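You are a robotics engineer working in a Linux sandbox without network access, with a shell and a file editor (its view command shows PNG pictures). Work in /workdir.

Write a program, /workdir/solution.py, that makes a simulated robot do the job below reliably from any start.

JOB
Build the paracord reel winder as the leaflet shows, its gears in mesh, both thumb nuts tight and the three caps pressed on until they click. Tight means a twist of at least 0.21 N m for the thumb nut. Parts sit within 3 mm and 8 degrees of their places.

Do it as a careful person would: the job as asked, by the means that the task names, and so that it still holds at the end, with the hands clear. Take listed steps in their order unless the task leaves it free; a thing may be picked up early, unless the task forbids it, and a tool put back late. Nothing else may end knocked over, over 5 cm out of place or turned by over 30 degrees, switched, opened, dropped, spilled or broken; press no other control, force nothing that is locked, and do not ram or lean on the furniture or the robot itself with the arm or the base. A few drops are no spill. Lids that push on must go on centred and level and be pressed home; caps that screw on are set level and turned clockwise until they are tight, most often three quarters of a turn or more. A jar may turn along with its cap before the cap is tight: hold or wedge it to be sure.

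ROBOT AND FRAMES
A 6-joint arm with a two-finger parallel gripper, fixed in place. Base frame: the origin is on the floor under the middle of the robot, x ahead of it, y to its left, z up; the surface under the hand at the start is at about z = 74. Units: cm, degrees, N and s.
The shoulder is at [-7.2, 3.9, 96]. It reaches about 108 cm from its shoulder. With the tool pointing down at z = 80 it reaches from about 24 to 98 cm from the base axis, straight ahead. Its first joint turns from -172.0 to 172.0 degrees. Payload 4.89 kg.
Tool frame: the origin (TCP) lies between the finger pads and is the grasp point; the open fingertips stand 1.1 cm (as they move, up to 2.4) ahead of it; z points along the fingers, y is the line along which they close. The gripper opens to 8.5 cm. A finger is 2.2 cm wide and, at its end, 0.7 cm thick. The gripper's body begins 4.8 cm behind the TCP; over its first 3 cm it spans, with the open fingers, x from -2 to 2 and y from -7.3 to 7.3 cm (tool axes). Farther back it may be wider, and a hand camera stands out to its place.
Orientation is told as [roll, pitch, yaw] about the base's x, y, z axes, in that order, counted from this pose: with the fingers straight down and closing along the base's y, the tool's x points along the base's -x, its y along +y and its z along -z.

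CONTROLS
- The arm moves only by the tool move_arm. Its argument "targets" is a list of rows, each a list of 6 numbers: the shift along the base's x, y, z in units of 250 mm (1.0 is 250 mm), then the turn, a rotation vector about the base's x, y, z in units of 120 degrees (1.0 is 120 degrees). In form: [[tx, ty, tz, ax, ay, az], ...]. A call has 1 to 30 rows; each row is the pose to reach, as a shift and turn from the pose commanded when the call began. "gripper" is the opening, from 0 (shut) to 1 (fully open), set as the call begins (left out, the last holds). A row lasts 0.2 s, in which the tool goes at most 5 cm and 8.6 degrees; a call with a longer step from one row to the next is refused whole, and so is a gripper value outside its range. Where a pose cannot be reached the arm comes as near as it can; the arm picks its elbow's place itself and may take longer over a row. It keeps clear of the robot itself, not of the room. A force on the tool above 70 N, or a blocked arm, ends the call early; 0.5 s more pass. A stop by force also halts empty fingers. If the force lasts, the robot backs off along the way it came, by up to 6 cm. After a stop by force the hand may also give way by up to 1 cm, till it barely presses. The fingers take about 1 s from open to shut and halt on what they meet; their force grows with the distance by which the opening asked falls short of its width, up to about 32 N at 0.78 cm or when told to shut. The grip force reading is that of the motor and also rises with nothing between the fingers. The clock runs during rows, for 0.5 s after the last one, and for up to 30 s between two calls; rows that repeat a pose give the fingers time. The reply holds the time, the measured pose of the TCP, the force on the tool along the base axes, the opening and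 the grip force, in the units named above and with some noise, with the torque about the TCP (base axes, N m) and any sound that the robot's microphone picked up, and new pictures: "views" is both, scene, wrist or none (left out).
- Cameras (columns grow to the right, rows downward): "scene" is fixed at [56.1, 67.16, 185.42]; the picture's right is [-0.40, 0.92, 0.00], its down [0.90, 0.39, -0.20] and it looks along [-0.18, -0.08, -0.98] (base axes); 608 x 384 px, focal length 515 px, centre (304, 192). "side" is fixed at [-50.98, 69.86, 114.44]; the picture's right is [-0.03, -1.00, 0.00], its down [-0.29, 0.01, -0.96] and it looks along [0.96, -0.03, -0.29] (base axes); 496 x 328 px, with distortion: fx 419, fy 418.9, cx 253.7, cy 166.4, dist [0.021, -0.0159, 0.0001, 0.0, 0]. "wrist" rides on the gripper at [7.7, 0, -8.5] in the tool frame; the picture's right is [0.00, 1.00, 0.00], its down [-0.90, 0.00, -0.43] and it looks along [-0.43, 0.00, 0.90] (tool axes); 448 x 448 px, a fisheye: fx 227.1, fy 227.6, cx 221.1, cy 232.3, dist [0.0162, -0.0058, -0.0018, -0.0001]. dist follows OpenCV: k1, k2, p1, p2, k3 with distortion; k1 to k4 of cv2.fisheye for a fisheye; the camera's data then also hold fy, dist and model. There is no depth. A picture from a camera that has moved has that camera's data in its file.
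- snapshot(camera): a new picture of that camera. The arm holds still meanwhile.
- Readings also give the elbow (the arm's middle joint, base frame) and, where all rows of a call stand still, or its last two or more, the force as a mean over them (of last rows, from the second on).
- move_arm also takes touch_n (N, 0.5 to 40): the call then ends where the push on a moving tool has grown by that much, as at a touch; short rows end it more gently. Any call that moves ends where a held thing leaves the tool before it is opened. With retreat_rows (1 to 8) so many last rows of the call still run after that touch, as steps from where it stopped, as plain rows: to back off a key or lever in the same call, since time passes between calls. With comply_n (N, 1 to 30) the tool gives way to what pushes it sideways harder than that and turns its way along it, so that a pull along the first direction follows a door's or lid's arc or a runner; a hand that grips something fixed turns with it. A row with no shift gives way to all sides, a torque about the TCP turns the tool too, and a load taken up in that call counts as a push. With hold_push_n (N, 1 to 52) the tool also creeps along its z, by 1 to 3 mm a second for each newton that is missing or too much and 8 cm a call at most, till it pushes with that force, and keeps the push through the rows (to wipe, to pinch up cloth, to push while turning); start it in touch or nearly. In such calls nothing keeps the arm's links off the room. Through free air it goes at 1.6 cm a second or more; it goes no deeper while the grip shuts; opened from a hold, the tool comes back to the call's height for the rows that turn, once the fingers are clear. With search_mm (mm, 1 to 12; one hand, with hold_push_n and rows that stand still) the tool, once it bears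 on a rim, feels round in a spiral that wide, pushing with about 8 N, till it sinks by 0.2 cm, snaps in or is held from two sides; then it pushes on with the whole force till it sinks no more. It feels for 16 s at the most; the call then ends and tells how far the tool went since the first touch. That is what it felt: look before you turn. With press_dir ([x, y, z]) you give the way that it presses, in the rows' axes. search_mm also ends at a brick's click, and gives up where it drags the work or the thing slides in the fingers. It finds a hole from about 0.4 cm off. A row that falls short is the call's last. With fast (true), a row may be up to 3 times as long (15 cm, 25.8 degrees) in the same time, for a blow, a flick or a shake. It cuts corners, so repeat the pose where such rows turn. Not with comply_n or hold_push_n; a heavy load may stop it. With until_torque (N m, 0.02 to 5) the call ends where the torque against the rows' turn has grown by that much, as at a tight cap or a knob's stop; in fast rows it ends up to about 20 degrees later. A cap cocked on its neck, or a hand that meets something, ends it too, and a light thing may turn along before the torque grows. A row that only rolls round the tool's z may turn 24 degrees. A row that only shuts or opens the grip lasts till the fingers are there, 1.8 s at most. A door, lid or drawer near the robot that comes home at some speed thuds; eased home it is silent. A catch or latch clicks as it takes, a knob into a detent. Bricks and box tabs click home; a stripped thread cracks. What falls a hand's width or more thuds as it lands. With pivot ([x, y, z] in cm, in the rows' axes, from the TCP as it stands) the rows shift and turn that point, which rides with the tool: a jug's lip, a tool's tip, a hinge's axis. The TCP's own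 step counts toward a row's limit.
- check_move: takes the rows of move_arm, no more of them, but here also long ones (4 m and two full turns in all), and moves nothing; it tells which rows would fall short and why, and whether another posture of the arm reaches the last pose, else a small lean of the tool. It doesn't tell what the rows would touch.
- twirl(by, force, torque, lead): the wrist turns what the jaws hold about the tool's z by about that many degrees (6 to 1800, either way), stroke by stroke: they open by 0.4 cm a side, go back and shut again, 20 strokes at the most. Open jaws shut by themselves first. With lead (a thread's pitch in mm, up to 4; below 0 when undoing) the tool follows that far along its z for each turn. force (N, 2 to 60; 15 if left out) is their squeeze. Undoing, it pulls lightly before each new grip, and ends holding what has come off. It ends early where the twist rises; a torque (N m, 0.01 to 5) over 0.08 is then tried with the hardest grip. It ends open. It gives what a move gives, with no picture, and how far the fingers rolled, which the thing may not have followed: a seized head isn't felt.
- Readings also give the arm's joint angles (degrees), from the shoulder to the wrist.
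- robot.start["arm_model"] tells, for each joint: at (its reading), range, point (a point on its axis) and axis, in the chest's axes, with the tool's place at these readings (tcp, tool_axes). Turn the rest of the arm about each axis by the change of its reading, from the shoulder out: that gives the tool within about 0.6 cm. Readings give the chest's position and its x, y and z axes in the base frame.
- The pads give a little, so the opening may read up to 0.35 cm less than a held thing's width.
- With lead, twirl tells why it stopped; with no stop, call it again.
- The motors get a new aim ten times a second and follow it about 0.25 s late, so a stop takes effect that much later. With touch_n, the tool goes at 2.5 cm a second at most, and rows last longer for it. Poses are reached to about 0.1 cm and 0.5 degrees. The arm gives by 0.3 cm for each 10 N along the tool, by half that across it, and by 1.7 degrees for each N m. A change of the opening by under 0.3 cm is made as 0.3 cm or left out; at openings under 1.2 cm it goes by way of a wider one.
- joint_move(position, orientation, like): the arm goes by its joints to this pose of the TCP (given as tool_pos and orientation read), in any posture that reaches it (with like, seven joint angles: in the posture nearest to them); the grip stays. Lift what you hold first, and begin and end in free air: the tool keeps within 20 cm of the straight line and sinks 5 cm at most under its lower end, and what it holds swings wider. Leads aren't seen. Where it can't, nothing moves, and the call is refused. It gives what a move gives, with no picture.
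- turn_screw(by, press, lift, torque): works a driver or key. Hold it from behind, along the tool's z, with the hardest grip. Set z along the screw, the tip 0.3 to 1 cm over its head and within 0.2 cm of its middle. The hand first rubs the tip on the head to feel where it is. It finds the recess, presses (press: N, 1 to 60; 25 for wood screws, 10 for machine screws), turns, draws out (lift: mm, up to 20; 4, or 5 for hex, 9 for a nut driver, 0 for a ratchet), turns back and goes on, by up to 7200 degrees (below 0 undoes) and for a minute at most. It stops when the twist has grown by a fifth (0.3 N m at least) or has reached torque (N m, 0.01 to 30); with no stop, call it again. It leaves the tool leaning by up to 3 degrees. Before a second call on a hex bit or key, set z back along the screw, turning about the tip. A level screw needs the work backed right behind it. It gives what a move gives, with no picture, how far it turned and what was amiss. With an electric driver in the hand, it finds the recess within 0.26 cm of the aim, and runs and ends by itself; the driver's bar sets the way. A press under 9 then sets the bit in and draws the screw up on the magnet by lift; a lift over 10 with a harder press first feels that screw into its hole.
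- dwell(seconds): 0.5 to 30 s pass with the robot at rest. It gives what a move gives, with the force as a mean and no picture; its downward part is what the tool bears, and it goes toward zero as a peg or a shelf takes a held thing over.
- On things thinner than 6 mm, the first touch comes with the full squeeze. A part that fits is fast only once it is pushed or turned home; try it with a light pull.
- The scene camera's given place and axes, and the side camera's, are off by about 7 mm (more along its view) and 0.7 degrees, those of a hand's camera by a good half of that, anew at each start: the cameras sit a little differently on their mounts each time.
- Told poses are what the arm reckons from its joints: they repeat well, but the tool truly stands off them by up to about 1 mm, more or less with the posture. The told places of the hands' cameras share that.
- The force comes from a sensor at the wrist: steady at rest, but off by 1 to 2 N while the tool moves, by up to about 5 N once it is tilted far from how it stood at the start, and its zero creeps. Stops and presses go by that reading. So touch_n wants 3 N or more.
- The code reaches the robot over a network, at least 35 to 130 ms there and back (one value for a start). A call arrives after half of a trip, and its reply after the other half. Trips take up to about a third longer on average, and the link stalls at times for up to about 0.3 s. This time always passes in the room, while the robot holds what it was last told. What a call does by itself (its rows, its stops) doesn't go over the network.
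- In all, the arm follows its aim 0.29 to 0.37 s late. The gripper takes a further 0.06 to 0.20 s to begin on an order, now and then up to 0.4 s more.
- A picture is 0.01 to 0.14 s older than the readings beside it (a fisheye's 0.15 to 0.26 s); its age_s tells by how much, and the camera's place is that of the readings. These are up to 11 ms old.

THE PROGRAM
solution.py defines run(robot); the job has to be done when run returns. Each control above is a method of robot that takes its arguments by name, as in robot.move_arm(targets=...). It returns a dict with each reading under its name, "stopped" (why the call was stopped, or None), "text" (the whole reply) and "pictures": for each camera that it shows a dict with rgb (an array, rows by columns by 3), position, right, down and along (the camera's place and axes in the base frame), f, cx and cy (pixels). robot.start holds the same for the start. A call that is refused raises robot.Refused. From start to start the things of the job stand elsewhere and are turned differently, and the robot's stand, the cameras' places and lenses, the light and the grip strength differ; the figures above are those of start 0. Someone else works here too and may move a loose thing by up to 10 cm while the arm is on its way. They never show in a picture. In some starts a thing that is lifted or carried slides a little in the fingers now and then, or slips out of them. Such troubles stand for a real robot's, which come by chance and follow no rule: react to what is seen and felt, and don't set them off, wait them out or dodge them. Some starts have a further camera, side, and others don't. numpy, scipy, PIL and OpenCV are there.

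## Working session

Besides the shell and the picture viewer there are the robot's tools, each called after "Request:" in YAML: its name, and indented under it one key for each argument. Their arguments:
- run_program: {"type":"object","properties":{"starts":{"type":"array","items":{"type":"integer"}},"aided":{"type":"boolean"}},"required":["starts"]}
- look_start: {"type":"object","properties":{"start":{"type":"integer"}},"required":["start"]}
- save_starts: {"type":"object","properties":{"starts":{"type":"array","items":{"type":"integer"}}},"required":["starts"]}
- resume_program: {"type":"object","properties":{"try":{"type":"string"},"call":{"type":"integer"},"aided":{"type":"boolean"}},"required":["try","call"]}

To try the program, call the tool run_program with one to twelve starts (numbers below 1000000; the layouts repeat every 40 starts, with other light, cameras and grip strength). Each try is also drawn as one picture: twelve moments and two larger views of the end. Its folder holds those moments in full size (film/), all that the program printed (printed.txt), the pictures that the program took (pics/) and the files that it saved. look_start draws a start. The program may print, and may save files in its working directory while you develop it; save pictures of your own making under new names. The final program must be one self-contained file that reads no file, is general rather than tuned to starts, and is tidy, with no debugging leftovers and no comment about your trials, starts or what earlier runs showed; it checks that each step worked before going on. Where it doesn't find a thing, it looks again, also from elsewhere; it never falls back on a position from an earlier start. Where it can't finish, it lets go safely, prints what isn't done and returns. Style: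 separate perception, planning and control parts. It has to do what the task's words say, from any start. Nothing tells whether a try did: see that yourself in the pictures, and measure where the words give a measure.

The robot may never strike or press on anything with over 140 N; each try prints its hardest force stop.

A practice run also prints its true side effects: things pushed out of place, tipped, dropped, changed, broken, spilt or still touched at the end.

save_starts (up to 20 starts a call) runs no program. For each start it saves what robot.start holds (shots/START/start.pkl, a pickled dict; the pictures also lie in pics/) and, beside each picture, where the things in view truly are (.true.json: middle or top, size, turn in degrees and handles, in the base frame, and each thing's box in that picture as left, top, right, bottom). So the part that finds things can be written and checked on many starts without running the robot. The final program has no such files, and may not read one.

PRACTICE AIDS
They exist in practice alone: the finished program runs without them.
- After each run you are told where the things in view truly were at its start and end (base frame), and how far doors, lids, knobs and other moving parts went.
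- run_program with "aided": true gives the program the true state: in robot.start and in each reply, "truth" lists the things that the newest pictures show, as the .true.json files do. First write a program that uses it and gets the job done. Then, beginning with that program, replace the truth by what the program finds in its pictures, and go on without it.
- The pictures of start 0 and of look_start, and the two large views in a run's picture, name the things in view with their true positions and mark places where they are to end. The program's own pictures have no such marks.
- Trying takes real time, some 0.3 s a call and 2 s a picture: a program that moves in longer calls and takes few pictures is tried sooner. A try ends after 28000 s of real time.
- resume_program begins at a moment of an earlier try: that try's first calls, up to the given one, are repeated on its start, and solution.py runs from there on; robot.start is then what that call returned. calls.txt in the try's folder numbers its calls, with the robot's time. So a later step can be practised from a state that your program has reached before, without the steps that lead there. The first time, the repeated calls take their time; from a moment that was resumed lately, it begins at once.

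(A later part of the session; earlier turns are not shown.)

```bash
cd /workdir && cat build.sh dev/dbg.py dev/inject.py tmp/c2.py dev/lg.sh; cat src/20_camera.py | sed -n 1,294p | grep -n "def \|class " ; ./build.sh dev/dbg.py; cp -r src bak/src_033
```

```text
#!/bin/bash
# build.sh [extra files]: concatenates the sources (and a dev file) into solution.py
cd /workdir; python3 - "$@" <<'PY'
import sys,glob
fs=sorted(glob.glob('src/*.py'))+sys.argv[1:]
open('solution.py','w').write('\n\n\n'.join(open(f).read().strip('\n') for f in fs)+'\n')
PY
python3 -c "import ast;ast.parse(open('/workdir/solution.py').read())"
import pickle, time, traceback
np.set_printoptions(precision=2,suppress=True,linewidth=200)
LOG=open('log.txt','w'); REC=[]; STATE={}; EVENTS=[]
def log(*a): print(*a,file=LOG,flush=True)
def short(r):
    if isinstance(r,np.ndarray) and r.shape==(4,4): return '%s/%.1f'%(r[:3,3],yaw_of(r))+('/t%.0f'%tilt_of(r) if 3<tilt_of(r)<177 else '')
    if isinstance(r,(float,np.floating)): return '%.2f'%r
    if isinstance(r,(tuple,list)): return '('+','.join(short(x) for x in r[:4])+')'
    if isinstance(r,Part): return r.kind.name+short(r.frame)+('/flip' if tilt_of(r.frame)>177 else '')
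    if isinstance(r,Kind): return r.name
    if isinstance(r,Step): return '%s@%.1f'%(r.kind.name,r.x)
    if isinstance(r,Grasp): return 'G[c%.1f lean%.0f yaw%.0f o%.1f]'%(r.cost,lean_of(r.tool),yaw_of(r.tool),r.opening)
    if isinstance(r,Move): return short((r.part,r.grasp,r.release,r.to_seat))
    if isinstance(r,Release): return 'R[c%.1f %s]'%(r.cost,short(r.frame))
    if isinstance(r,(View,Scene,Shape)): return '_'
    return str(r)
def spy(owner,name,args=True):
    f=owner[name] if isinstance(owner,dict) else getattr(owner,name)
    def g(*a,**k):
        shown=a if isinstance(owner,dict) else a[1:]; t=time.time()
        try: r=f(*a,**k)
        except (Trouble,Impasse) as e:
            if not hasattr(e,'seen'): e.seen=1; log('  !',name,e,'#%d'%STATE['n']); EVENTS.extend(['%s#%d'%(str(e).replace('the ','')[:40],STATE['n'])]*(str(e)!='drop'))
            raise
        b=STATE['b']; A=b.arm; extra=''
        if not isinstance(owner,dict):
            extra='t%.0f #%d F%.1f w%.2f %s'%(A.reply['time_s'],STATE.get('n',0),A.push,A.opening,'S' if A.stopped else '')
            if b.hand.part: extra+=' foot%s'%carry(inverse(b.scene.base),b.hand.frame[:3,3])
        if name in('search','set_down','rub_round','press_cap','relocate_base','feel_round'): EVENTS.append((r.kind.name.split()[0]+'%.0f'%tilt_of(r.frame) if r else 'NOTFOUND') if name=='search' else name)
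        log('  ',name,short(shown) if args else '','->',short(r),extra,'(%.0fs)'%(time.time()-t) if time.time()-t>20 else ''); return r
    if isinstance(owner,dict): owner[name]=g
    else: setattr(owner,name,g)
for n in ('sink','give_way','feel_round','wiggle','rub_round'): spy(Arm,n)
for c in (Builder,Hand,Lookout):
    for n in [n for n,f in vars(c).items() if callable(f) and n[0]!='_' and n not in('go','bring','look_at','look_over','look_round','look_along_base','review','check_hold','secure','install','let_go','press','regain','advance','find_lost','give_up')]: spy(c,n,n in('complete','search'))
for n in ('fit_held','refit_base','find_fallen','find_propped','find_on_pin','is_seated','fit_mount','fit_base','plan_move'): spy(globals(),n,False)
_init=Builder.__init__
def init(s,r): STATE['b']=s; _init(s,r)
Builder.__init__=init
_view=Arm.view
def view(s):
    v=_view(s); b=STATE['b']; sc=b.scene; h=b.hand
    REC.append(dict(pic=dict(s.reply['pictures']['wrist']),tool=s.tool,opening=s.opening,mount=s.mount,truth=s.reply.get('truth'),caller=traceback.extract_stack()[-2].name,n=STATE.get('n',0),
        held=h.held,part=h.part and h.part.kind.name,table=(sc.table.frame,sc.table.half),leaflet=sc.leaflet,base=sc.base,loose=[(p.kind.name,p.frame) for p in sc.loose],built=[(STEPS.index(k),f) for k,f in sc.built.items()],rests=[(s.drums,s.blocks,f) for s,f in sc.stands]))
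    if h.part and s.reply.get('truth'):
        k=h.part.kind; fr=s.tool@h.held; c=carry(fr,(-1.53*(k is CRANK),0,k.height/2))
        T=[t for t in s.reply['truth'] if k.name in t['name']]
        if T:
            t=min(T,key=lambda t:np.linalg.norm(t['centre']-c)); log('    truth-held',(t['centre']-c)@tool_axes(yaw_of(s.tool)),'%.0f'%wrap(t['yaw']-yaw_of(fr),k.period or 1),t.get('size'),t.get('tilt',''))
    return v
Arm.view=view
class Count:
    def __init__(s,r): s.r=r; s.start=r.start; s.Refused=r.Refused
    def __getattr__(s,n):
        def f(**k):
            STATE['n']=STATE.get('n',0)+1; r=getattr(s.r,n)(**k)
            if r.get('heard'): log('   heard',r['heard'],'#%d'%STATE['n'])
            if r.get('stopped') and 'as much as was asked' not in r['stopped']: log('   STOP',r['stopped'][:110],'#%d'%STATE['n'],r.get('wrist_torque'))
            if r.get('grip_force',0)>15 and 'gf' not in STATE and STATE['b'].hand.part: STATE['gf']=r['grip_force']
            if r.get('stops so far')!=STATE.get('stops') and 'tool_pos' in r: STATE['stops']=r.get('stops so far'); log('   STOPS',STATE['stops'],r.get('hardest press of base, trunk or arm so far'))
            return r
        return f
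_run=run
def run(robot):
    t0=time.time()
    try: _run(Count(robot))
    except Exception: log(traceback.format_exc()); print(traceback.format_exc().splitlines()[-1][:200])
    b=STATE['b']; print('grip',STATE.get('gf'),'done',len(b.done),'sim %.0f real %.0f calls %d'%(b.arm.reply['time_s'],time.time()-t0,STATE['n']),'; '.join(EVENTS)[-700:])
    pickle.dump(REC,open('rec.pkl','wb'))
# dev only: lets parts go in mid-carry to exercise the recovery
DROP_CHANCE=1.0
DROP_KINDS=None
_rng=None; _dropped=set(); _travel=travel
def travel(arm, scene, goal, opening=None, load=(), views="none", lowest=CARRY_HEIGHT):
    global _rng
    b=STATE['b']; key=len(b.done)
    if _rng is None: _rng=np.random.default_rng(int(abs(arm.robot.start['pictures']['scene']['rgb'].astype(int).sum())))
    if len(load) and key not in _dropped and b.hand.part.kind is STEPS[key].kind:
        _dropped.add(key)
        if (DROP_KINDS is None or b.hand.part.kind.name in DROP_KINDS) and _rng.random()<DROP_CHANCE:
            route=plan_route(Relief(scene), arm.aim, goal, (arm.opening,)*2, load, lowest)
            n=max(1,int(len(route)*_rng.uniform(0.05,1.0))); arm.follow(route[:n]); w=arm.load_width
            log('   INJECT',b.hand.part.kind.name,carry(inverse(scene.base),b.hand.frame[:3,3])); EVENTS.append('X')
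            arm.grip(w+1.0); arm.grip(0.0); raise Trouble('drop')
    _travel(arm,scene,goal,opening,load,views,lowest)
exec(open('/workdir/dev/lib.py').read())
CASES=[('033_start52',SMALL_GEAR),('033_start64',SMALL_GEAR),('033_start2',PLATE),('033_start43',PILLAR),('033_start11',BUSH),('033_start6',CRANK),('027_start3',BUSH)]
def case(run,kind):
    R=RUN(run); sc=R[-1][2]
    step=[s for s in STEPS if s not in sc.built][0]
    parts=[p for p in sc.loose if p.kind is kind]
    p=min(parts,key=lambda p:gap(p.middle,sc.base[:3,3]))
    for q in sc.loose:
        if tilt_of(q.frame)>1: q.stocked=False
    p.stocked=False
    return R,sc,step,p
if __name__=='__main__':
  ims=[]
  for run,kind in CASES:
    R,sc,step,p=case(run,kind)
    f=inverse(sc.base)@p.frame
    print(run,kind.name,carry(inverse(sc.base),p.middle),'tilt %.0f axis %.0f'%(tilt_of(f),bearing(f[:3,2])),'leaflet',carry(inverse(sc.leaflet),p.middle)[:2])
    v=min([x[1] for x in R[-8:]],key=lambda v:gap(v.eye,p.middle))
    ims.append(draw(v,[(kind.shape,p.frame)],p.middle,130,1.4,run))
  R=RUN('033_start70'); c=np.array([33.2,54.7,75.7]); v=min([x[1] for x in R[-60:]],key=lambda v:np.linalg.norm(v.eye-c)); ims.append(draw(v,[],c,65,2.8,'70'))
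  R=RUN('033_start7'); c=np.array([47.8,71.5,80.3]); v=min([x[1] for x in R[-60:]],key=lambda v:np.linalg.norm(v.eye-c)); ims.append(draw(v,[],c,65,2.8,'7'))
  cv2.imwrite('/workdir/tmp/v1.png',np.vstack([np.hstack(ims[i:i+3]) for i in (0,3,6)]))
#!/bin/bash
# lg.sh RUN [from-pattern]: short log
f=$(ls -d /workdir/runs/$1*|head -1)/log.txt
grep -v "^   \(lower\|hover\|aim_at\|refit_base\|fit_held\|recognise\) \|^    \|is_seated  -> True" $f | cut -c1-${W:-170} | sed -n "/${2:-.}/,\$p"
6:def sample(image, pixels):
16:class View:
22:    def __init__(self, picture, tool=None, opening=0.0, mount=np.zeros(6)):
38:    def remount(self, mount):
43:    def eye(self):
46:    def _stretch(self, square):
51:    def project(self, points):
62:    def rays(self, pixels):
72:    def on_level(self, pixels, z):
76:    def shows(self, points, screens=()):
90:    def ignoring(self, points):
98:    def edge_strength(self, pixels, normals, blur=0.7):
111:    def nearest_edges(self, pixels, normals, reach):
128:def behind_block(eye, points, low, high):
138:def behind_drum(eye, points, x, y, radius, bottom, top):
152:class Shape:
155:    def __init__(self, spacing=0.12):
161:    def __add__(self, other):
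167:    def add(self, points, tangents, weight):
171:    def ring(self, radius, z, x=0.0, y=0.0, weight=1.0):
177:    def line(self, start, end, weight=1.0):
184:    def frame(self, x0, x1, y0, y1, z, weight=1.0):
190:    def drum(self, radius, bottom, top, x=0.0, y=0.0, weight=1.0):
195:    def block(self, x0, x1, y0, y1, bottom, top):
199:    def posts(self, x, y, bottom, top, weight=1.0):
205:    def solids(self):
212:    def hides(self, eye, points, grow):
220:    def contains(self, points, grow):
226:    def lies_over(self, frame, points, grow):
233:    def visible(self, eye):
247:def edges_in_view(shape, frame, view, screens=()):
253:def outline(edges, frame, view):
261:def align(shape, views, place, spread, reaches=(3, 2, 1.5, 1.5), screens=()):
```

Request:
run_program:
  starts: [92,82,83,87,91,104,110,99,81,96,94,86]

```text
start 92: the program ran to its end; ended at 1057 s after 408 calls; force stops 0; side effects: none; picture: runs/034_start92/film.png
truly, at the start (base frame, cm): winder base middle [24.4, -51.9, 79.4], turned 32.0 degrees; shaft bush middle [63.0, -29.7, 74.4], turned -164.0 degrees; large gear middle [39.8, -26.7, 76.3], turned 47.0 degrees; shaft bush middle [52.1, -12.3, 74.4], turned -18.0 degrees; middle gear middle [47.0, -18.9, 75.2], turned 48.0 degrees; shaft bush middle [25.4, -22.7, 74.4], turned -112.0 degrees; small gear middle [38.7, -16.3, 76.3], turned 130.0 degrees; pillar middle [31.2, -20.2, 75.7], turned -5.0 degrees; pillar middle [48.5, -41.1, 75.7], turned 105.0 degrees; bridge plate middle [20.5, -37.0, 75.6], turned -129.0 degrees; crank middle [4.8, -46.1, 76.0], turned 151.0 degrees; winder reel middle [6.5, -68.8, 76.0], turned 1.0 degrees; cord guide middle [18.3, -83.6, 78.9], turned -161.0 degrees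; shaft cap middle [-1.1, -61.6, 74.7], turned 101.0 degrees; shaft cap middle [0.0, -55.7, 74.7], turned -81.0 degrees; shaft cap middle [-5.6, -57.4, 74.7], turned -162.0 degrees
truly, at the end (base frame, cm): winder base middle [24.4, -51.8, 79.4], turned 33.0 degrees; shaft bush middle [18.2, -55.8, 75.8], turned -161.0 degrees; large gear middle [18.2, -55.8, 78.6], turned 28.0 degrees; shaft bush middle [23.1, -52.7, 75.8], turned -15.0 degrees; middle gear middle [23.1, -52.7, 77.5], turned 46.0 degrees; shaft bush middle [27.0, -50.2, 75.8], turned -114.0 degrees; small gear middle [26.9, -50.2, 78.6], turned 123.0 degrees; pillar middle [32.4, -46.7, 77.1], turned -3.0 degrees; pillar middle [13.6, -58.8, 77.1], turned 107.0 degrees; bridge plate middle [23.0, -52.7, 79.2], turned 33.0 degrees; crank middle [19.0, -57.2, 81.8], turned 118.0 degrees; winder reel middle [26.9, -50.2, 81.8], turned 33.0 degrees; cord guide middle [35.7, -44.7, 78.8], turned -149.0 degrees; shaft cap middle [18.2, -55.8, 82.1], turned 103.0 degrees; shaft cap middle [23.1, -52.7, 80.7], turned -158.0 degrees; shaft cap middle [27.0, -50.2, 84.7], turned -159.0 degrees
grip 41.1 done 17 sim 1057 real 665 calls 408

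start 82: the program ran to its end; ended at 1133 s after 434 calls; force stops 0; side effects: none; picture: runs/034_start82/film.png
truly, at the start (base frame, cm): winder base middle [42.8, 56.9, 79.4], turned -48.0 degrees; shaft bush middle [11.3, 84.3, 74.4], turned -86.0 degrees; large gear middle [9.6, 74.1, 76.3], turned 115.0 degrees; shaft bush middle [24.6, 77.4, 74.4], turned 33.0 degrees; middle gear middle [27.7, 90.4, 75.2], turned 116.0 degrees; shaft bush middle [51.7, 61.9, 74.4], turned -64.0 degrees; small gear middle [17.1, 79.8, 76.3], turned -168.0 degrees; pillar middle [18.3, 69.0, 75.7], turned 85.0 degrees; pillar middle [30.3, 78.9, 75.7], turned 8.0 degrees; bridge plate middle [25.9, 47.7, 75.6], turned -44.0 degrees; crank middle [56.7, 39.3, 76.0], turned 102.0 degrees; winder reel middle [82.9, 50.7, 76.0], turned -7.0 degrees; cord guide middle [69.7, 50.0, 78.9], turned -60.0 degrees; shaft cap middle [54.8, 21.7, 74.7], turned 35.0 degrees; shaft cap middle [36.1, 49.2, 74.7], turned -124.0 degrees; shaft cap middle [39.8, 37.6, 74.7], turned 134.0 degrees
truly, at the end (base frame, cm): winder base middle [42.8, 57.0, 79.4], turned -49.0 degrees; shaft bush middle [41.7, 58.3, 75.8], turned -84.0 degrees; large gear middle [37.9, 62.6, 78.6], turned 131.0 degrees; shaft bush middle [37.9, 62.6, 75.8], turned 34.0 degrees; middle gear middle [41.8, 58.2, 77.5], turned 121.0 degrees; shaft bush middle [44.7, 54.8, 75.8], turned -54.0 degrees; small gear middle [44.8, 54.8, 78.6], turned -139.0 degrees; pillar middle [49.0, 50.0, 77.1], turned 86.0 degrees; pillar middle [34.2, 66.7, 77.1], turned 9.0 degrees; bridge plate middle [41.7, 58.4, 79.2], turned -49.0 degrees; crank middle [36.8, 61.5, 81.8], turned 41.0 degrees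; winder reel middle [44.8, 54.8, 81.8], turned -50.0 degrees; cord guide middle [51.7, 46.9, 78.8], turned -48.0 degrees; shaft cap middle [44.8, 54.8, 84.7], turned 37.0 degrees; shaft cap middle [41.8, 58.2, 80.7], turned -152.0 degrees; shaft cap middle [37.9, 62.6, 82.1], turned 135.0 degrees
grip 22.1 done 17 sim 1133 real 741 calls 434 part has slipped#43; bush0; rub_round

start 83: the program ran to its end; ended at 983 s after 403 calls; force stops 0; side effects: none; picture: runs/034_start83/film.png
truly, at the start (base frame, cm): winder base middle [72.0, 12.8, 79.4], turned -90.0 degrees; shaft bush middle [82.2, 49.3, 74.4], turned -126.0 degrees; large gear middle [73.0, 36.5, 76.3], turned -90.0 degrees; shaft bush middle [73.1, 48.7, 74.4], turned 166.0 degrees; middle gear middle [62.7, 36.1, 75.2], turned 98.0 degrees; shaft bush middle [74.9, 54.7, 74.4], turned -56.0 degrees; small gear middle [57.8, 44.9, 76.3], turned 154.0 degrees; pillar middle [82.6, 44.8, 75.7], turned 5.0 degrees; pillar middle [56.8, 51.5, 75.7], turned -149.0 degrees; bridge plate middle [55.4, 21.6, 75.6], turned -92.0 degrees; crank middle [61.1, -14.8, 76.0], turned 174.0 degrees; winder reel middle [72.6, -8.7, 76.0], turned -59.0 degrees; cord guide middle [86.0, -16.0, 78.9], turned -99.0 degrees; shaft cap middle [62.7, 20.6, 74.7], turned -20.0 degrees; shaft cap middle [67.0, -26.5, 74.7], turned 173.0 degrees; shaft cap middle [62.2, -9.3, 74.7], turned -138.0 degrees
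truly, at the end (base frame, cm): winder base middle [72.0, 12.8, 79.4], turned -90.0 degrees; shaft bush middle [72.0, 9.8, 75.8], turned -133.0 degrees; large gear middle [72.0, 20.1, 78.6], turned -90.0 degrees; shaft bush middle [72.0, 20.1, 75.8], turned 166.0 degrees; middle gear middle [72.0, 14.3, 77.5], turned 101.0 degrees; shaft bush middle [72.0, 14.3, 75.8], turned -56.0 degrees; small gear middle [72.0, 9.8, 78.6], turned 179.0 degrees; pillar middle [72.0, 3.4, 77.1], turned 5.0 degrees; pillar middle [72.0, 25.7, 77.1], turned -148.0 degrees; bridge plate middle [72.0, 14.5, 79.2], turned -90.0 degrees; crank middle [70.4, 20.1, 81.8], turned 0.0 degrees; winder reel middle [72.0, 9.8, 81.8], turned -92.0 degrees; cord guide middle [71.9, -0.7, 78.8], turned -92.0 degrees; shaft cap middle [72.0, 20.1, 82.1], turned -21.0 degrees; shaft cap middle [72.0, 9.8, 84.7], turned 172.0 degrees; shaft cap middle [72.0, 14.3, 80.7], turned -138.0 degrees
grip 36.3 done 17 sim 983 real 650 calls 403

start 87: the program ran to its end; ended at 1274 s after 491 calls; force stops 0; side effects: none; picture: runs/034_start87/film.png
truly, at the start (base frame, cm): winder base middle [49.6, 68.0, 79.4], turned -51.0 degrees; shaft bush middle [32.6, 79.0, 74.4], turned 125.0 degrees; large gear middle [18.8, 97.2, 76.3], turned -4.0 degrees; shaft bush middle [32.0, 72.5, 74.4], turned 83.0 degrees; middle gear middle [22.9, 85.7, 75.2], turned -57.0 degrees; shaft bush middle [39.1, 92.5, 74.4], turned 170.0 degrees; small gear middle [9.5, 83.2, 76.3], turned 15.0 degrees; pillar middle [16.2, 80.9, 75.7], turned 17.0 degrees; pillar middle [25.2, 76.1, 75.7], turned -11.0 degrees; bridge plate middle [38.9, 53.1, 75.6], turned -35.0 degrees; crank middle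 [57.7, 47.1, 76.0], turned -157.0 degrees; winder reel middle [64.5, 40.4, 76.0], turned 124.0 degrees; cord guide middle [74.2, 45.2, 78.9], turned -46.0 degrees; shaft cap middle [84.1, 43.2, 74.7], turned -158.0 degrees; shaft cap middle [67.5, 56.5, 74.7], turned 59.0 degrees; shaft cap middle [68.9, 35.5, 74.7], turned 125.0 degrees
truly, at the end (base frame, cm): winder base middle [49.6, 68.0, 79.4], turned -51.0 degrees; shaft bush middle [44.9, 73.7, 75.8], turned 124.0 degrees; large gear middle [44.9, 73.7, 78.6], turned 39.0 degrees; shaft bush middle [48.6, 69.2, 75.8], turned 81.0 degrees; middle gear middle [48.6, 69.2, 77.5], turned -61.0 degrees; shaft bush middle [51.5, 65.6, 75.8], turned 170.0 degrees; small gear middle [51.4, 65.6, 78.6], turned 40.0 degrees; pillar middle [41.3, 78.0, 77.1], turned 15.0 degrees; pillar middle [55.5, 60.7, 77.1], turned -12.0 degrees; bridge plate middle [48.4, 69.3, 79.2], turned -51.0 degrees; crank middle [43.7, 72.6, 81.8], turned 39.0 degrees; winder reel middle [51.4, 65.7, 81.8], turned 128.0 degrees; cord guide middle [58.1, 57.6, 78.8], turned -47.0 degrees; shaft cap middle [51.5, 65.7, 84.7], turned -68.0 degrees; shaft cap middle [44.9, 73.7, 82.1], turned 59.0 degrees; shaft cap middle [48.6, 69.2, 80.7], turned 123.0 degrees
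grip 42.5 done 17 sim 1274 real 817 calls 491 fingers did not close on bush#58; bush0; middle gear has slid in fingers#108; set_down; middle0; part has slipped#425; cord93; set_down; cord93; feel_round

start 91: the program ran to its end; ended at 1022 s after 422 calls; force stops 0; side effects: none; picture: runs/034_start91/film.png
truly, at the start (base frame, cm): winder base middle [46.8, 54.4, 79.4], turned -45.0 degrees; shaft bush middle [28.9, 58.5, 74.4], turned -50.0 degrees; large gear middle [35.8, 92.7, 76.3], turned -127.0 degrees; shaft bush middle [18.9, 57.7, 74.4], turned 81.0 degrees; middle gear middle [27.5, 87.4, 75.2], turned -87.0 degrees; shaft bush middle [10.1, 72.7, 74.4], turned 173.0 degrees; small gear middle [22.5, 62.7, 76.3], turned -164.0 degrees; pillar middle [12.8, 57.8, 75.7], turned -52.0 degrees; pillar middle [25.7, 74.6, 75.7], turned 149.0 degrees; bridge plate middle [32.8, 45.6, 75.6], turned -47.0 degrees; crank middle [50.9, 61.7, 76.0], turned -42.0 degrees; winder reel middle [57.7, 16.3, 76.0], turned -116.0 degrees; cord guide middle [60.2, 36.9, 78.9], turned -39.0 degrees; shaft cap middle [47.6, 42.4, 74.7], turned -38.0 degrees; shaft cap middle [51.6, 33.7, 74.7], turned -47.0 degrees; shaft cap middle [39.4, 49.5, 74.7], turned -91.0 degrees
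truly, at the end (base frame, cm): winder base middle [46.8, 54.4, 79.4], turned -45.0 degrees; shaft bush middle [45.7, 55.6, 75.8], turned -46.0 degrees; large gear middle [41.6, 59.7, 78.6], turned -135.0 degrees; shaft bush middle [41.6, 59.7, 75.8], turned 84.0 degrees; middle gear middle [45.7, 55.5, 77.5], turned -95.0 degrees; shaft bush middle [48.9, 52.3, 75.8], turned 174.0 degrees; small gear middle [48.9, 52.3, 78.6], turned -133.0 degrees; pillar middle [37.7, 63.7, 77.1], turned -48.0 degrees; pillar middle [53.4, 47.7, 77.1], turned 154.0 degrees; bridge plate middle [45.5, 55.7, 79.2], turned -46.0 degrees; crank middle [40.5, 58.5, 81.8], turned 45.0 degrees; winder reel middle [48.9, 52.3, 81.8], turned -135.0 degrees; cord guide middle [56.3, 44.9, 78.8], turned -46.0 degrees; shaft cap middle [48.9, 52.3, 84.7], turned -14.0 degrees; shaft cap middle [41.6, 59.6, 82.1], turned -43.0 degrees; shaft cap middle [45.7, 55.5, 80.7], turned -27.0 degrees
grip 22.3 done 17 sim 1022 real 668 calls 422 part has slipped#75; bush0

start 104: the program ran to its end; ended at 989 s after 398 calls; force stops 0; side effects: none; picture: runs/034_start104/film.png
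truly, at the start (base frame, cm): winder base middle [48.9, 68.3, 79.4], turned -47.0 degrees; shaft bush middle [21.7, 84.7, 74.4], turned -129.0 degrees; large gear middle [30.9, 82.1, 76.3], turned -37.0 degrees; shaft bush middle [25.4, 88.4, 74.4], turned 31.0 degrees; middle gear middle [10.7, 82.9, 75.2], turned 26.0 degrees; shaft bush middle [18.9, 65.9, 74.4], turned 64.0 degrees; small gear middle [39.7, 64.1, 76.3], turned -62.0 degrees; pillar middle [25.2, 75.2, 75.7], turned 113.0 degrees; pillar middle [31.0, 71.9, 75.7], turned 123.0 degrees; bridge plate middle [36.3, 55.9, 75.6], turned -48.0 degrees; crank middle [58.6, 33.0, 76.0], turned 109.0 degrees; winder reel middle [75.8, 48.5, 76.0], turned 117.0 degrees; cord guide middle [63.3, 44.2, 78.9], turned -50.0 degrees; shaft cap middle [73.2, 35.5, 74.7], turned -116.0 degrees; shaft cap middle [62.6, 53.7, 74.7], turned 10.0 degrees; shaft cap middle [47.6, 39.5, 74.7], turned -148.0 degrees
truly, at the end (base frame, cm): winder base middle [48.9, 68.3, 79.4], turned -46.0 degrees; shaft bush middle [47.8, 69.5, 75.8], turned -125.0 degrees; large gear middle [43.9, 73.7, 78.6], turned -47.0 degrees; shaft bush middle [51.0, 66.2, 75.8], turned 36.0 degrees; middle gear middle [47.9, 69.5, 77.5], turned 24.0 degrees; shaft bush middle [43.9, 73.7, 75.8], turned 67.0 degrees; small gear middle [51.0, 66.2, 78.6], turned -46.0 degrees; pillar middle [39.9, 77.7, 77.1], turned 116.0 degrees; pillar middle [55.4, 61.5, 77.1], turned 126.0 degrees; bridge plate middle [47.8, 69.6, 79.2], turned -46.0 degrees; crank middle [42.7, 72.6, 81.8], turned 43.0 degrees; winder reel middle [51.0, 66.3, 81.8], turned 134.0 degrees; cord guide middle [58.2, 58.6, 78.8], turned -46.0 degrees; shaft cap middle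 [51.0, 66.2, 84.7], turned -114.0 degrees; shaft cap middle [47.8, 69.5, 80.7], turned 14.0 degrees; shaft cap middle [43.9, 73.7, 82.1], turned -144.0 degrees
grip 22.7 done 17 sim 989 real 636 calls 398

start 110: the program ran to its end; ended at 1036 s after 406 calls; force stops 0; side effects: none; picture: runs/034_start110/film.png
truly, at the start (base frame, cm): winder base middle [40.6, 56.1, 79.4], turned -37.0 degrees; shaft bush middle [3.8, 72.1, 74.4], turned 74.0 degrees; large gear middle [23.3, 70.8, 76.3], turned -42.0 degrees; shaft bush middle [24.2, 54.1, 74.4], turned 54.0 degrees; middle gear middle [15.4, 78.1, 75.2], turned -138.0 degrees; shaft bush middle [21.6, 60.3, 74.4], turned 155.0 degrees; small gear middle [28.5, 94.9, 76.3], turned 140.0 degrees; pillar middle [-3.3, 71.3, 75.7], turned -170.0 degrees; pillar middle [15.7, 59.9, 75.7], turned 118.0 degrees; bridge plate middle [27.0, 40.4, 75.6], turned -37.0 degrees; crank middle [51.7, 13.9, 76.0], turned 73.0 degrees; winder reel middle [59.0, 35.7, 76.0], turned 128.0 degrees; cord guide middle [70.5, 41.5, 78.9], turned -38.0 degrees; shaft cap middle [33.8, 46.9, 74.7], turned 45.0 degrees; shaft cap middle [49.0, 36.7, 74.7], turned 115.0 degrees; shaft cap middle [38.0, 41.3, 74.7], turned 34.0 degrees
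truly, at the end (base frame, cm): winder base middle [40.6, 56.1, 79.4], turned -37.0 degrees; shaft bush middle [34.7, 60.6, 75.8], turned 76.0 degrees; large gear middle [34.7, 60.5, 78.6], turned -37.0 degrees; shaft bush middle [39.3, 57.1, 75.8], turned 56.0 degrees; middle gear middle [39.3, 57.1, 77.5], turned -147.0 degrees; shaft bush middle [43.0, 54.3, 75.8], turned 153.0 degrees; small gear middle [43.0, 54.3, 78.6], turned 139.0 degrees; pillar middle [48.1, 50.5, 77.1], turned -167.0 degrees; pillar middle [30.2, 64.0, 77.1], turned 120.0 degrees; bridge plate middle [39.2, 57.2, 79.2], turned -37.0 degrees; crank middle [33.7, 59.3, 81.8], turned 53.0 degrees; winder reel middle [42.9, 54.3, 81.8], turned 142.0 degrees; cord guide middle [51.3, 48.1, 78.8], turned -37.0 degrees; shaft cap middle [34.7, 60.6, 82.1], turned 48.0 degrees; shaft cap middle [39.3, 57.1, 80.7], turned 118.0 degrees; shaft cap middle [42.9, 54.3, 84.7], turned 47.0 degrees
grip 38.3 done 17 sim 1036 real 649 calls 406

start 99: the program ran to its end; ended at 1270 s after 503 calls; force stops 0; side effects: none; picture: runs/034_start99/film.png
truly, at the start (base frame, cm): winder base middle [45.6, 62.2, 79.4], turned -44.0 degrees; shaft bush middle [9.8, 85.6, 74.4], turned 43.0 degrees; large gear middle [29.4, 78.6, 76.3], turned -59.0 degrees; shaft bush middle [26.0, 60.2, 74.4], turned -164.0 degrees; middle gear middle [12.6, 73.9, 75.2], turned 87.0 degrees; shaft bush middle [16.5, 80.1, 74.4], turned 102.0 degrees; small gear middle [0.3, 73.7, 76.3], turned -82.0 degrees; pillar middle [20.2, 86.4, 75.7], turned -91.0 degrees; pillar middle [22.3, 66.9, 75.7], turned 32.0 degrees; bridge plate middle [27.2, 48.5, 75.6], turned -42.0 degrees; crank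 middle [43.6, 50.1, 76.0], turned -134.0 degrees; winder reel middle [57.7, 42.7, 76.0], turned -94.0 degrees; cord guide middle [69.8, 34.1, 78.9], turned -56.0 degrees; shaft cap middle [50.6, 23.0, 74.7], turned 60.0 degrees; shaft cap middle [73.0, 45.2, 74.7], turned 59.0 degrees; shaft cap middle [58.1, 31.4, 74.7], turned -61.0 degrees
truly, at the end (base frame, cm): winder base middle [45.6, 62.2, 79.4], turned -44.0 degrees; shaft bush middle [44.5, 63.3, 75.8], turned 32.0 degrees; large gear middle [40.3, 67.3, 78.6], turned -45.0 degrees; shaft bush middle [47.8, 60.2, 75.8], turned -158.0 degrees; middle gear middle [44.5, 63.3, 77.5], turned 91.0 degrees; shaft bush middle [40.3, 67.3, 75.8], turned 104.0 degrees; small gear middle [47.8, 60.2, 78.6], turned -141.0 degrees; pillar middle [36.2, 71.1, 77.1], turned -95.0 degrees; pillar middle [52.5, 55.7, 77.1], turned 29.0 degrees; bridge plate middle [44.3, 63.5, 79.2], turned -44.0 degrees; crank middle [39.2, 66.1, 81.8], turned 45.0 degrees; winder reel middle [47.8, 60.2, 81.8], turned -141.0 degrees; cord guide middle [55.3, 52.9, 78.8], turned -43.0 degrees; shaft cap middle [40.3, 67.3, 82.1], turned 57.0 degrees; shaft cap middle [47.8, 60.2, 84.7], turned 78.0 degrees; shaft cap middle [44.5, 63.3, 80.7], turned -65.0 degrees
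grip 31.6 done 17 sim 1270 real 767 calls 503 part has slipped#58; bush0; fingers did not close on bush#92; bush0; part has slipped#113; set_down; small0; part has slipped#138; small0; part has slipped#186; large0

start 81: the program ran to its end; ended at 1155 s after 464 calls; force stops 0; side effects: none; picture: runs/034_start81/film.png
truly, at the start (base frame, cm): winder base middle [50.0, 53.9, 79.4], turned -36.0 degrees; shaft bush middle [37.1, 72.6, 74.4], turned -74.0 degrees; large gear middle [21.9, 72.7, 76.3], turned -180.0 degrees; shaft bush middle [34.6, 76.4, 74.4], turned 132.0 degrees; middle gear middle [29.9, 51.6, 75.2], turned -135.0 degrees; shaft bush middle [9.8, 60.3, 74.4], turned -150.0 degrees; small gear middle [37.7, 87.3, 76.3], turned -27.0 degrees; pillar middle [26.8, 61.0, 75.7], turned 78.0 degrees; pillar middle [23.4, 53.4, 75.7], turned 175.0 degrees; bridge plate middle [39.5, 33.1, 75.6], turned -46.0 degrees; crank middle [57.8, 23.5, 76.0], turned -70.0 degrees; winder reel middle [71.9, 28.3, 76.0], turned -23.0 degrees; cord guide middle [81.3, 35.3, 78.9], turned -65.0 degrees; shaft cap middle [43.5, 44.9, 74.7], turned 70.0 degrees; shaft cap middle [73.6, 18.7, 74.7], turned 172.0 degrees; shaft cap middle [46.7, 40.5, 74.7], turned -127.0 degrees
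truly, at the end (base frame, cm): winder base middle [49.9, 53.9, 79.4], turned -36.0 degrees; shaft bush middle [44.0, 58.2, 75.8], turned -69.0 degrees; large gear middle [44.0, 58.2, 78.6], turned 140.0 degrees; shaft bush middle [52.4, 52.1, 75.8], turned -177.0 degrees; middle gear middle [48.7, 54.8, 77.5], turned -142.0 degrees; shaft bush middle [48.7, 54.8, 75.8], turned -145.0 degrees; small gear middle [52.4, 52.1, 78.6], turned -41.0 degrees; pillar middle [39.5, 61.5, 77.1], turned 82.0 degrees; pillar middle [57.6, 48.3, 77.1], turned 179.0 degrees; bridge plate middle [48.6, 54.8, 79.2], turned -36.0 degrees; crank middle [43.0, 56.9, 81.8], turned 50.0 degrees; winder reel middle [52.4, 52.1, 81.8], turned -40.0 degrees; cord guide middle [60.8, 45.9, 78.8], turned -36.0 degrees; shaft cap middle [44.0, 58.2, 82.1], turned 73.0 degrees; shaft cap middle [52.4, 52.1, 84.7], turned -164.0 degrees; shaft cap middle [48.7, 54.8, 80.7], turned -123.0 degrees
grip 21.6 done 17 sim 1155 real 748 calls 464 part has slipped#72; bush0; part has slipped#106; small0; fingers did not close on middle gear#140; middle0; rub_round

start 96: the program ran to its end; ended at 2582 s after 789 calls; force stops 0; side effects: none; picture: runs/034_start96/film.png
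truly, at the start (base frame, cm): winder base middle [48.1, 58.8, 79.4], turned -41.0 degrees; shaft bush middle [16.3, 63.5, 74.4], turned 108.0 degrees; large gear middle [32.9, 55.7, 76.3], turned -172.0 degrees; shaft bush middle [33.6, 88.2, 74.4], turned -41.0 degrees; middle gear middle [24.9, 73.4, 75.2], turned -152.0 degrees; shaft bush middle [27.6, 62.0, 74.4], turned 142.0 degrees; small gear middle [6.5, 75.4, 76.3], turned 79.0 degrees; pillar middle [19.7, 82.5, 75.7], turned -80.0 degrees; pillar middle [40.7, 90.0, 75.7], turned -64.0 degrees; bridge plate middle [31.0, 43.2, 75.6], turned -39.0 degrees; crank middle [44.4, 48.7, 76.0], turned -53.0 degrees; winder reel middle [54.6, 36.2, 76.0], turned -33.0 degrees; cord guide middle [77.3, 39.0, 78.9], turned -68.0 degrees; shaft cap middle [44.5, 31.3, 74.7], turned -11.0 degrees; shaft cap middle [79.1, 51.2, 74.7], turned -40.0 degrees; shaft cap middle [43.8, 40.3, 74.7], turned 57.0 degrees
truly, at the end (base frame, cm): winder base middle [48.1, 58.8, 79.4], turned -41.0 degrees; shaft bush middle [46.9, 59.8, 75.8], turned 107.0 degrees; large gear middle [42.5, 63.6, 78.6], turned -130.0 degrees; shaft bush middle [50.3, 56.8, 75.8], turned -30.0 degrees; middle gear middle [46.9, 59.8, 77.5], turned -151.0 degrees; shaft bush middle [42.4, 63.5, 75.8], turned 141.0 degrees; small gear middle [50.3, 56.8, 78.6], turned 50.0 degrees; pillar middle [38.2, 67.2, 77.1], turned -81.0 degrees; pillar middle [55.2, 52.6, 77.1], turned -34.0 degrees; bridge plate middle [46.7, 59.9, 79.2], turned -40.0 degrees; crank middle [41.5, 62.3, 81.8], turned 50.0 degrees; winder reel middle [50.4, 56.8, 81.8], turned -41.0 degrees; cord guide middle [61.2, 47.7, 75.6], turned -133.0 degrees; shaft cap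 middle [42.5, 63.5, 82.1], turned -14.0 degrees; shaft cap middle [50.3, 56.8, 84.7], turned -35.0 degrees; shaft cap middle [46.9, 59.8, 80.7], turned 58.0 degrees
Stopped because a cord guide is not to be found. Not fitted: cord guide.
grip 21.3 done 16 sim 2582 real 2264 calls 789 part has slipped#72; bush0; part has slipped#95; bush0; small0; rub_round; rub_round; thumb nut is not down and tight#362; thumb0; rub_round; set_down; cord93; cord guide does not stand in its slot#508; cord107; set_down; cord93; cord guide does not stand in its slot#569; NOTFOUND; NOTFOUND; a cord guide is not to be found#787

start 94: the program ran to its end; ended at 1183 s after 462 calls; force stops 0; side effects: none; picture: runs/034_start94/film.png
truly, at the start (base frame, cm): winder base middle [63.3, 25.3, 79.4], turned 134.0 degrees; shaft bush middle [29.6, 49.3, 74.4], turned 16.0 degrees; large gear middle [36.9, 33.8, 76.3], turned 93.0 degrees; shaft bush middle [60.5, 38.5, 74.4], turned -72.0 degrees; middle gear middle [55.6, 64.5, 75.2], turned -131.0 degrees; shaft bush middle [40.4, 40.5, 74.4], turned 47.0 degrees; small gear middle [43.1, 60.5, 76.3], turned -132.0 degrees; pillar middle [49.7, 24.8, 75.7], turned -76.0 degrees; pillar middle [47.9, 48.2, 75.7], turned 56.0 degrees; bridge plate middle [48.9, 11.1, 75.6], turned -40.0 degrees; crank middle [79.7, -10.3, 76.0], turned -94.0 degrees; winder reel middle [78.7, 2.0, 76.0], turned -81.0 degrees; cord guide middle [91.2, -1.5, 78.9], turned -42.0 degrees; shaft cap middle [73.8, -13.6, 74.7], turned -163.0 degrees; shaft cap middle [87.8, 5.7, 74.7], turned 70.0 degrees; shaft cap middle [70.5, 5.1, 74.7], turned 110.0 degrees
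truly, at the end (base frame, cm): winder base middle [63.3, 25.3, 79.4], turned 134.0 degrees; shaft bush middle [64.4, 24.2, 75.8], turned 20.0 degrees; large gear middle [68.4, 20.0, 78.6], turned 134.0 degrees; shaft bush middle [61.2, 27.5, 75.8], turned -68.0 degrees; middle gear middle [64.4, 24.1, 77.5], turned -93.0 degrees; shaft bush middle [68.4, 20.0, 75.8], turned 50.0 degrees; small gear middle [61.2, 27.4, 78.6], turned -139.0 degrees; pillar middle [56.8, 32.1, 77.1], turned -72.0 degrees; pillar middle [72.3, 16.0, 77.1], turned 60.0 degrees; bridge plate middle [64.5, 24.1, 79.2], turned 134.0 degrees; crank middle [69.5, 21.2, 81.8], turned -136.0 degrees; winder reel middle [61.2, 27.4, 81.8], turned -46.0 degrees; cord guide middle [53.9, 34.9, 78.8], turned -44.0 degrees; shaft cap middle [61.2, 27.5, 84.7], turned -158.0 degrees; shaft cap middle [64.4, 24.2, 80.7], turned 74.0 degrees; shaft cap middle [68.4, 20.0, 82.1], turned 114.0 degrees
grip 36.6 done 17 sim 1183 real 759 calls 462 feel_round; feel_round; middle gear does not go into its place#115; set_down; middle0; fingers did not close on middle gear#139; middle0

start 86: the program ran to its end; ended at 1003 s after 403 calls; force stops 0; side effects: none; picture: runs/034_start86/film.png
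truly, at the start (base frame, cm): winder base middle [44.0, 63.5, 79.4], turned 126.0 degrees; shaft bush middle [31.5, 62.3, 74.4], turned 166.0 degrees; large gear middle [22.4, 79.3, 76.3], turned 39.0 degrees; shaft bush middle [34.4, 91.9, 74.4], turned 89.0 degrees; middle gear middle [18.2, 92.6, 75.2], turned -121.0 degrees; shaft bush middle [15.9, 61.2, 74.4], turned 151.0 degrees; small gear middle [10.6, 76.1, 76.3], turned 168.0 degrees; pillar middle [24.0, 70.2, 75.7], turned -130.0 degrees; pillar middle [15.0, 82.1, 75.7], turned 72.0 degrees; bridge plate middle [32.0, 50.4, 75.6], turned -48.0 degrees; crank middle [64.2, 46.9, 76.0], turned 84.0 degrees; winder reel middle [54.9, 43.0, 76.0], turned 58.0 degrees; cord guide middle [75.6, 51.2, 78.9], turned -40.0 degrees; shaft cap middle [50.9, 36.4, 74.7], turned -94.0 degrees; shaft cap middle [44.7, 37.7, 74.7], turned 6.0 degrees; shaft cap middle [59.8, 35.9, 74.7], turned -109.0 degrees
truly, at the end (base frame, cm): winder base middle [44.0, 63.5, 79.4], turned 126.0 degrees; shaft bush middle [44.9, 62.3, 75.8], turned 163.0 degrees; large gear middle [48.3, 57.6, 78.6], turned 37.0 degrees; shaft bush middle [42.2, 66.0, 75.8], turned 85.0 degrees; middle gear middle [44.9, 62.3, 77.5], turned -123.0 degrees; shaft bush middle [48.4, 57.6, 75.8], turned 148.0 degrees; small gear middle [42.2, 66.0, 78.6], turned 126.0 degrees; pillar middle [38.4, 71.1, 77.1], turned -134.0 degrees; pillar middle [51.6, 53.2, 77.1], turned 69.0 degrees; bridge plate middle [45.0, 62.1, 79.2], turned 126.0 degrees; crank middle [49.6, 58.6, 81.8], turned -143.0 degrees; winder reel middle [42.2, 65.9, 81.8], turned 36.0 degrees; cord guide middle [36.0, 74.3, 78.8], turned -52.0 degrees; shaft cap middle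 [44.9, 62.3, 80.7], turned -98.0 degrees; shaft cap middle [42.2, 65.9, 84.7], turned 2.0 degrees; shaft cap middle [48.3, 57.6, 82.1], turned -113.0 degrees
grip 41.0 done 17 sim 1003 real 626 calls 403
```

```bash
cd /workdir; grep -n "complete (thumb nut\|complete (cap" runs/034_start96/log.txt; sed -n '/complete (cap@3.0/,$p' runs/034_start96/log.txt | cut -c1-190 | head -120
```

```text
152:   complete (thumb nut@-12.9) -> None t769 #286 F0.0 w0.00  (127s)
181:   complete (thumb nut@9.4) -> None t1063 #397 F-0.6 w0.00  (174s)
215:   complete (cap@-7.4) -> None t1170 #438 F-0.0 w3.39  (24s)
227:   complete (cap@-1.6) -> None t1204 #452 F0.2 w3.39  (23s)
250:   complete (cap@3.0) -> None t1348 #488 F-0.1 w3.39  (107s)
   complete (cap@3.0) -> None t1348 #488 F-0.1 w3.39  (107s)
   plan_move  -> (cord guide[46.61 37.09 74.96]/0.9/t93,G[c6.9 lean-50 yaw1 o2.9],R[c6.3 [58.27 49.95 74.53]/139.4],True)  
   aim_at  -> True t1356 #490 F0.0 w3.01  
   fit_held  -> [ 1.96 -0.04  4.78]/-0.2/t137  
   take  -> None t1364 #494 F-0.7 w0.99  foot[ 13.16 -17.32   2.92] 
   fit_held  -> [ 2.24 -0.03  4.52]/-0.2/t137  
   refit_base  -> [48.12 58.72 74.11]/-40.7  
   hover  -> [58.31 49.97 74.53]/139.3 t1377 #497 F0.0 w0.99  foot[13.42  0.    2.84] 
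   sink (1.36,10.00) -> False t1380 #499 F0.6 w0.96 S foot[13.47  0.02  1.51] 
   give_way () -> None t1383 #500 F6.3 w0.96  foot[13.46  0.06  1.51] 
   sink (1.24,10.00) -> True t1386 #501 F12.2 w0.96  foot[13.54  0.07  0.48] 
   lower  -> None t1386 #501 F12.2 w0.96  foot[13.54  0.07  0.48] 
   sink (2.54,8.00,0.15) -> True t1402 #507 F0.0 w0.00  
   touch  -> -0.96 t1402 #507 F0.0 w0.00  
  ! seat_guide the cord guide does not stand in its slot #508
   find_on_pin  -> (0.00,None)  
   find_fallen  -> (9.67,cord guide[62.91 45.09 76.31]/146.2/t93)  
   find_fallen  -> (18.95,cord guide[55.32 50.66 76.31]/-37.6/t93)  
   find_propped  -> (28.06,cord guide[56.36 49.66 76.93]/-32.9/t107)  
   recognise  -> (28.06,cord guide[56.36 49.66 76.93]/-32.9/t107) t1461 #528 F0.0 w8.50  (22s)
   search (cord guide[58.31 49.97 74.53]/-40.7,cord guide@13.4) -> cord guide[56.36 49.66 76.93]/-32.9/t107 t1461 #528 F0.0 w8.50  (33s)
   plan_move  -> (cord guide[56.36 49.66 76.93]/-32.9/t107,G[c1.3 lean-20 yaw-35 o2.9],R[c0.6 [49.83 40.03 74.81]/-90.5/t87],False)  
   aim_at  -> True t1478 #530 F0.0 w2.94  
   fit_held  -> [5.65 0.04 1.94]/0.7/t93  
   take  -> None t1486 #534 F-0.1 w0.96  foot[12.31 -1.55  4.78] 
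   sink (3.05,5.00,0.30) -> True t1493 #536 F1.3 w0.96  foot[ 13.45 -13.09   0.74] 
   set_down  -> None t1497 #538 F-0.1 w3.01  
   find_fallen  -> (12.11,cord guide[49.85 40.04 74.96]/-90.0/t93)  
   find_fallen  -> (52.05,cord guide[49.84 40.06 74.96]/-90.1/t93)  
   find_propped  -> (33.59,cord guide[49.83 40.05 74.99]/-88.8/t93)  
   recognise  -> (52.05,cord guide[49.84 40.06 74.96]/-90.1/t93) t1529 #548 F0.0 w8.50  (27s)
   search (cord guide[49.8  40.02 74.85]/-90.2/t87,cord guide@13.4) -> cord guide[49.84 40.06 74.96]/-90.1/t93 t1529 #548 F0.0 w8.50  (28s)
   plan_move  -> (cord guide[49.84 40.06 74.96]/-90.1/t93,G[c7.1 lean-60 yaw-90 o2.9],R[c3.6 [58.31 49.97 74.53]/139.3],True)  
   aim_at  -> True t1552 #551 F0.0 w2.94  
   fit_held  -> [1.45 0.06 5.18]/-0.1/t147  
   take  -> None t1560 #555 F-0.9 w0.99  foot[ 13.65 -13.17   2.89] 
   fit_held  -> [ 1.54 -0.01  5.13]/-0.1/t147  
   refit_base  -> [48.12 58.71 74.11]/-40.6  
   hover  -> [58.31 49.96 74.53]/139.4 t1572 #558 F0.0 w0.99  foot[13.47 -0.03  2.86] 
   sink (1.42,10.00) -> False t1576 #560 F0.7 w0.99 S foot[13.47  0.02  1.58] 
   give_way () -> None t1578 #561 F6.3 w0.96  foot[13.46 -0.03  1.56] 
   sink (1.29,10.00) -> True t1581 #562 F12.6 w0.96  foot[13.41  0.03  0.41] 
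   lower  -> None t1581 #562 F12.6 w0.96  foot[13.41  0.03  0.41] 
   sink (2.54,8.00,0.15) -> True t1597 #568 F-0.1 w0.00  
   touch  -> -0.97 t1597 #568 F-0.1 w0.00  
  ! seat_guide the cord guide does not stand in its slot #569
   find_on_pin  -> (0.00,None)  
   find_fallen  -> (0.04,cord guide[44.08 32.6  74.96]/48.3/t93)  
   find_fallen  -> (0.83,cord guide[50.06 38.8  74.86]/-48.5/t88)  
   find_propped  -> (1.11,cord guide[50.05 38.79 75.77]/85.0/t95)  
   recognise  -> (1.11,cord guide[50.05 38.79 75.77]/85.0/t95) t1659 #589 F0.0 w8.50  (28s)
   find_fallen  -> (9.96,cord guide[56.99 52.58 76.21]/39.5/t88)  
   find_fallen  -> (13.33,cord guide[64.41 44.59 74.96]/137.5/t93)  
   find_propped  -> (17.40,cord guide[64.26 44.57 74.75]/135.6/t80)  
   recognise  -> (17.40,cord guide[64.26 44.57 74.75]/135.6/t80) t1712 #600 F0.0 w8.50  (34s)
   find_fallen  -> (15.31,cord guide[58.91 50.18 74.86]/45.6/t88)  (22s)
   find_fallen  -> (17.00,cord guide[56.73 51.79 76.31]/-42.3/t93)  
   find_propped  -> (14.12,cord guide[57.13 51.68 76.26]/-39.4/t95)  
   recognise  -> (17.00,cord guide[56.73 51.79 76.31]/-42.3/t93) t1770 #611 F0.0 w8.50  (40s)
   find_fallen  -> (17.23,cord guide[36.5  39.26 76.16]/140.2/t93)  (122s)
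   find_fallen  -> (13.02,cord guide[29.67 43.98 76.16]/-39.2/t93)  
   find_propped  -> (12.22,cord guide[30.14 44.11 77.49]/-38.9/t90)  
   recognise  -> (13.02,cord guide[29.67 43.98 76.16]/-39.2/t93) t1880 #637 F0.0 w8.50  (144s)
   find_fallen  -> (12.67,cord guide[25.51 48.13 76.16]/-37.9/t93)  (121s)
   find_fallen  -> (15.42,cord guide[32.1  42.78 76.16]/142.3/t93)  
   find_propped  -> (15.37,cord guide[32.15 42.54 76.39]/140.9/t91)  
   recognise  -> (15.42,cord guide[32.1  42.78 76.16]/142.3/t93) t1934 #646 F0.0 w8.50  (146s)
   find_fallen  -> (9.44,cord guide[30.84 43.86 76.16]/139.8/t93)  (91s)
   find_fallen  -> (14.40,cord guide[30.76 43.57 76.16]/138.4/t93)  
   find_propped  -> (12.11,cord guide[31.72 42.92 76.26]/140.1/t93)  
   recognise  -> (14.40,cord guide[30.76 43.57 76.16]/138.4/t93) t2038 #671 F0.0 w8.50  (113s)
   find_fallen  -> (8.94,cord guide[33.5  41.72 76.16]/139.9/t93)  (88s)
   find_fallen  -> (10.92,cord guide[32.78 41.41 76.06]/-128.2/t88)  
   find_propped  -> (11.33,cord guide[33.31 41.55 77.47]/-32.6/t93)  
   recognise  -> (11.33,cord guide[33.31 41.55 77.47]/-32.6/t93) t2088 #679 F0.0 w8.50  (110s)
   search (cord guide[58.31 49.96 74.53]/-40.6,cord guide@13.4) -> None t2088 #679 F0.0 w8.50  (662s)
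   find_on_pin  -> (0.00,None)  
   find_fallen  -> (5.64,cord guide[65.47 43.27 74.96]/135.1/t93)  
   find_fallen  -> (16.67,cord guide[58.58 49.86 74.86]/48.1/t88)  
   find_propped  -> (24.43,cord guide[58.05 50.62 76.67]/-118.4/t101)  
   recognise  -> (24.43,cord guide[58.05 50.62 76.67]/-118.4/t101) t2158 #699 F0.0 w8.50  (24s)
   find_fallen  -> (6.90,cord guide[65.09 44.42 74.96]/139.6/t93)  
   find_fallen  -> (19.18,cord guide[57.05 51.76 76.31]/-44.5/t93)  
   find_propped  -> (15.75,cord guide[57.74 50.78 76.3 ]/-54.8/t96)  
   recognise  -> (19.18,cord guide[57.05 51.76 76.31]/-44.5/t93) t2204 #709 F0.0 w8.50  (35s)
   find_fallen  -> (7.87,cord guide[56.27 52.24 76.21]/45.1/t88)  (20s)
   find_fallen  -> (19.21,cord guide[57.09 51.62 76.31]/-43.2/t93)  
   find_propped  -> (16.48,cord guide[58.1  50.66 76.47]/-36.4/t97)  
   recognise  -> (19.21,cord guide[57.09 51.62 76.31]/-43.2/t93) t2262 #720 F0.0 w8.50  (37s)
   find_fallen  -> (17.61,cord guide[36.54 39.33 76.16]/141.1/t93)  (113s)
   find_fallen  -> (14.99,cord guide[29.96 43.7  76.16]/-39.0/t93)  
   find_propped  -> (12.86,cord guide[30.07 44.19 77.49]/-39.2/t90)  
   recognise  -> (14.99,cord guide[29.96 43.7  76.16]/-39.0/t93) t2361 #745 F0.0 w8.50  (135s)
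   find_fallen  -> (15.38,cord guide[21.41 45.25 74.96]/50.8/t93)  (117s)
   find_fallen  -> (21.09,cord guide[26.93 51.87 74.86]/-39.2/t88)  
   find_propped  -> (19.50,cord guide[26.93 51.87 75.19]/52.1/t91)  
   recognise  -> (21.09,cord guide[26.93 51.87 74.86]/-39.2/t88) t2415 #754 F0.0 w8.50  (139s)
   find_fallen  -> (9.98,cord guide[31.17 43.56 76.16]/139.3/t93)  (87s)
   find_fallen  -> (14.62,cord guide[30.77 43.54 76.16]/137.6/t93)  
   find_propped  -> (10.85,cord guide[31.59 42.88 76.41]/140.8/t90)  
   recognise  -> (14.62,cord guide[30.77 43.54 76.16]/137.6/t93) t2520 #779 F0.0 w8.50  (110s)
   find_fallen  -> (8.98,cord guide[32.29 42.69 76.16]/139.9/t93)  (80s)
   find_fallen  -> (10.48,cord guide[25.38 48.52 76.16]/-38.6/t93)  
   find_propped  -> (11.26,cord guide[24.92 48.8  76.4 ]/-40.2/t89)  
   recognise  -> (11.26,cord guide[24.92 48.8  76.4 ]/-40.2/t89) t2569 #787 F0.0 w8.50  (100s)
   search (cord guide[58.31 49.96 74.53]/-40.6,cord guide@13.4) -> None t2569 #787 F0.0 w8.50  (626s)
  ! complete a cord guide is not to be found #787
   withdraw  -> None t2582 #789 F0.0 w8.50  
```

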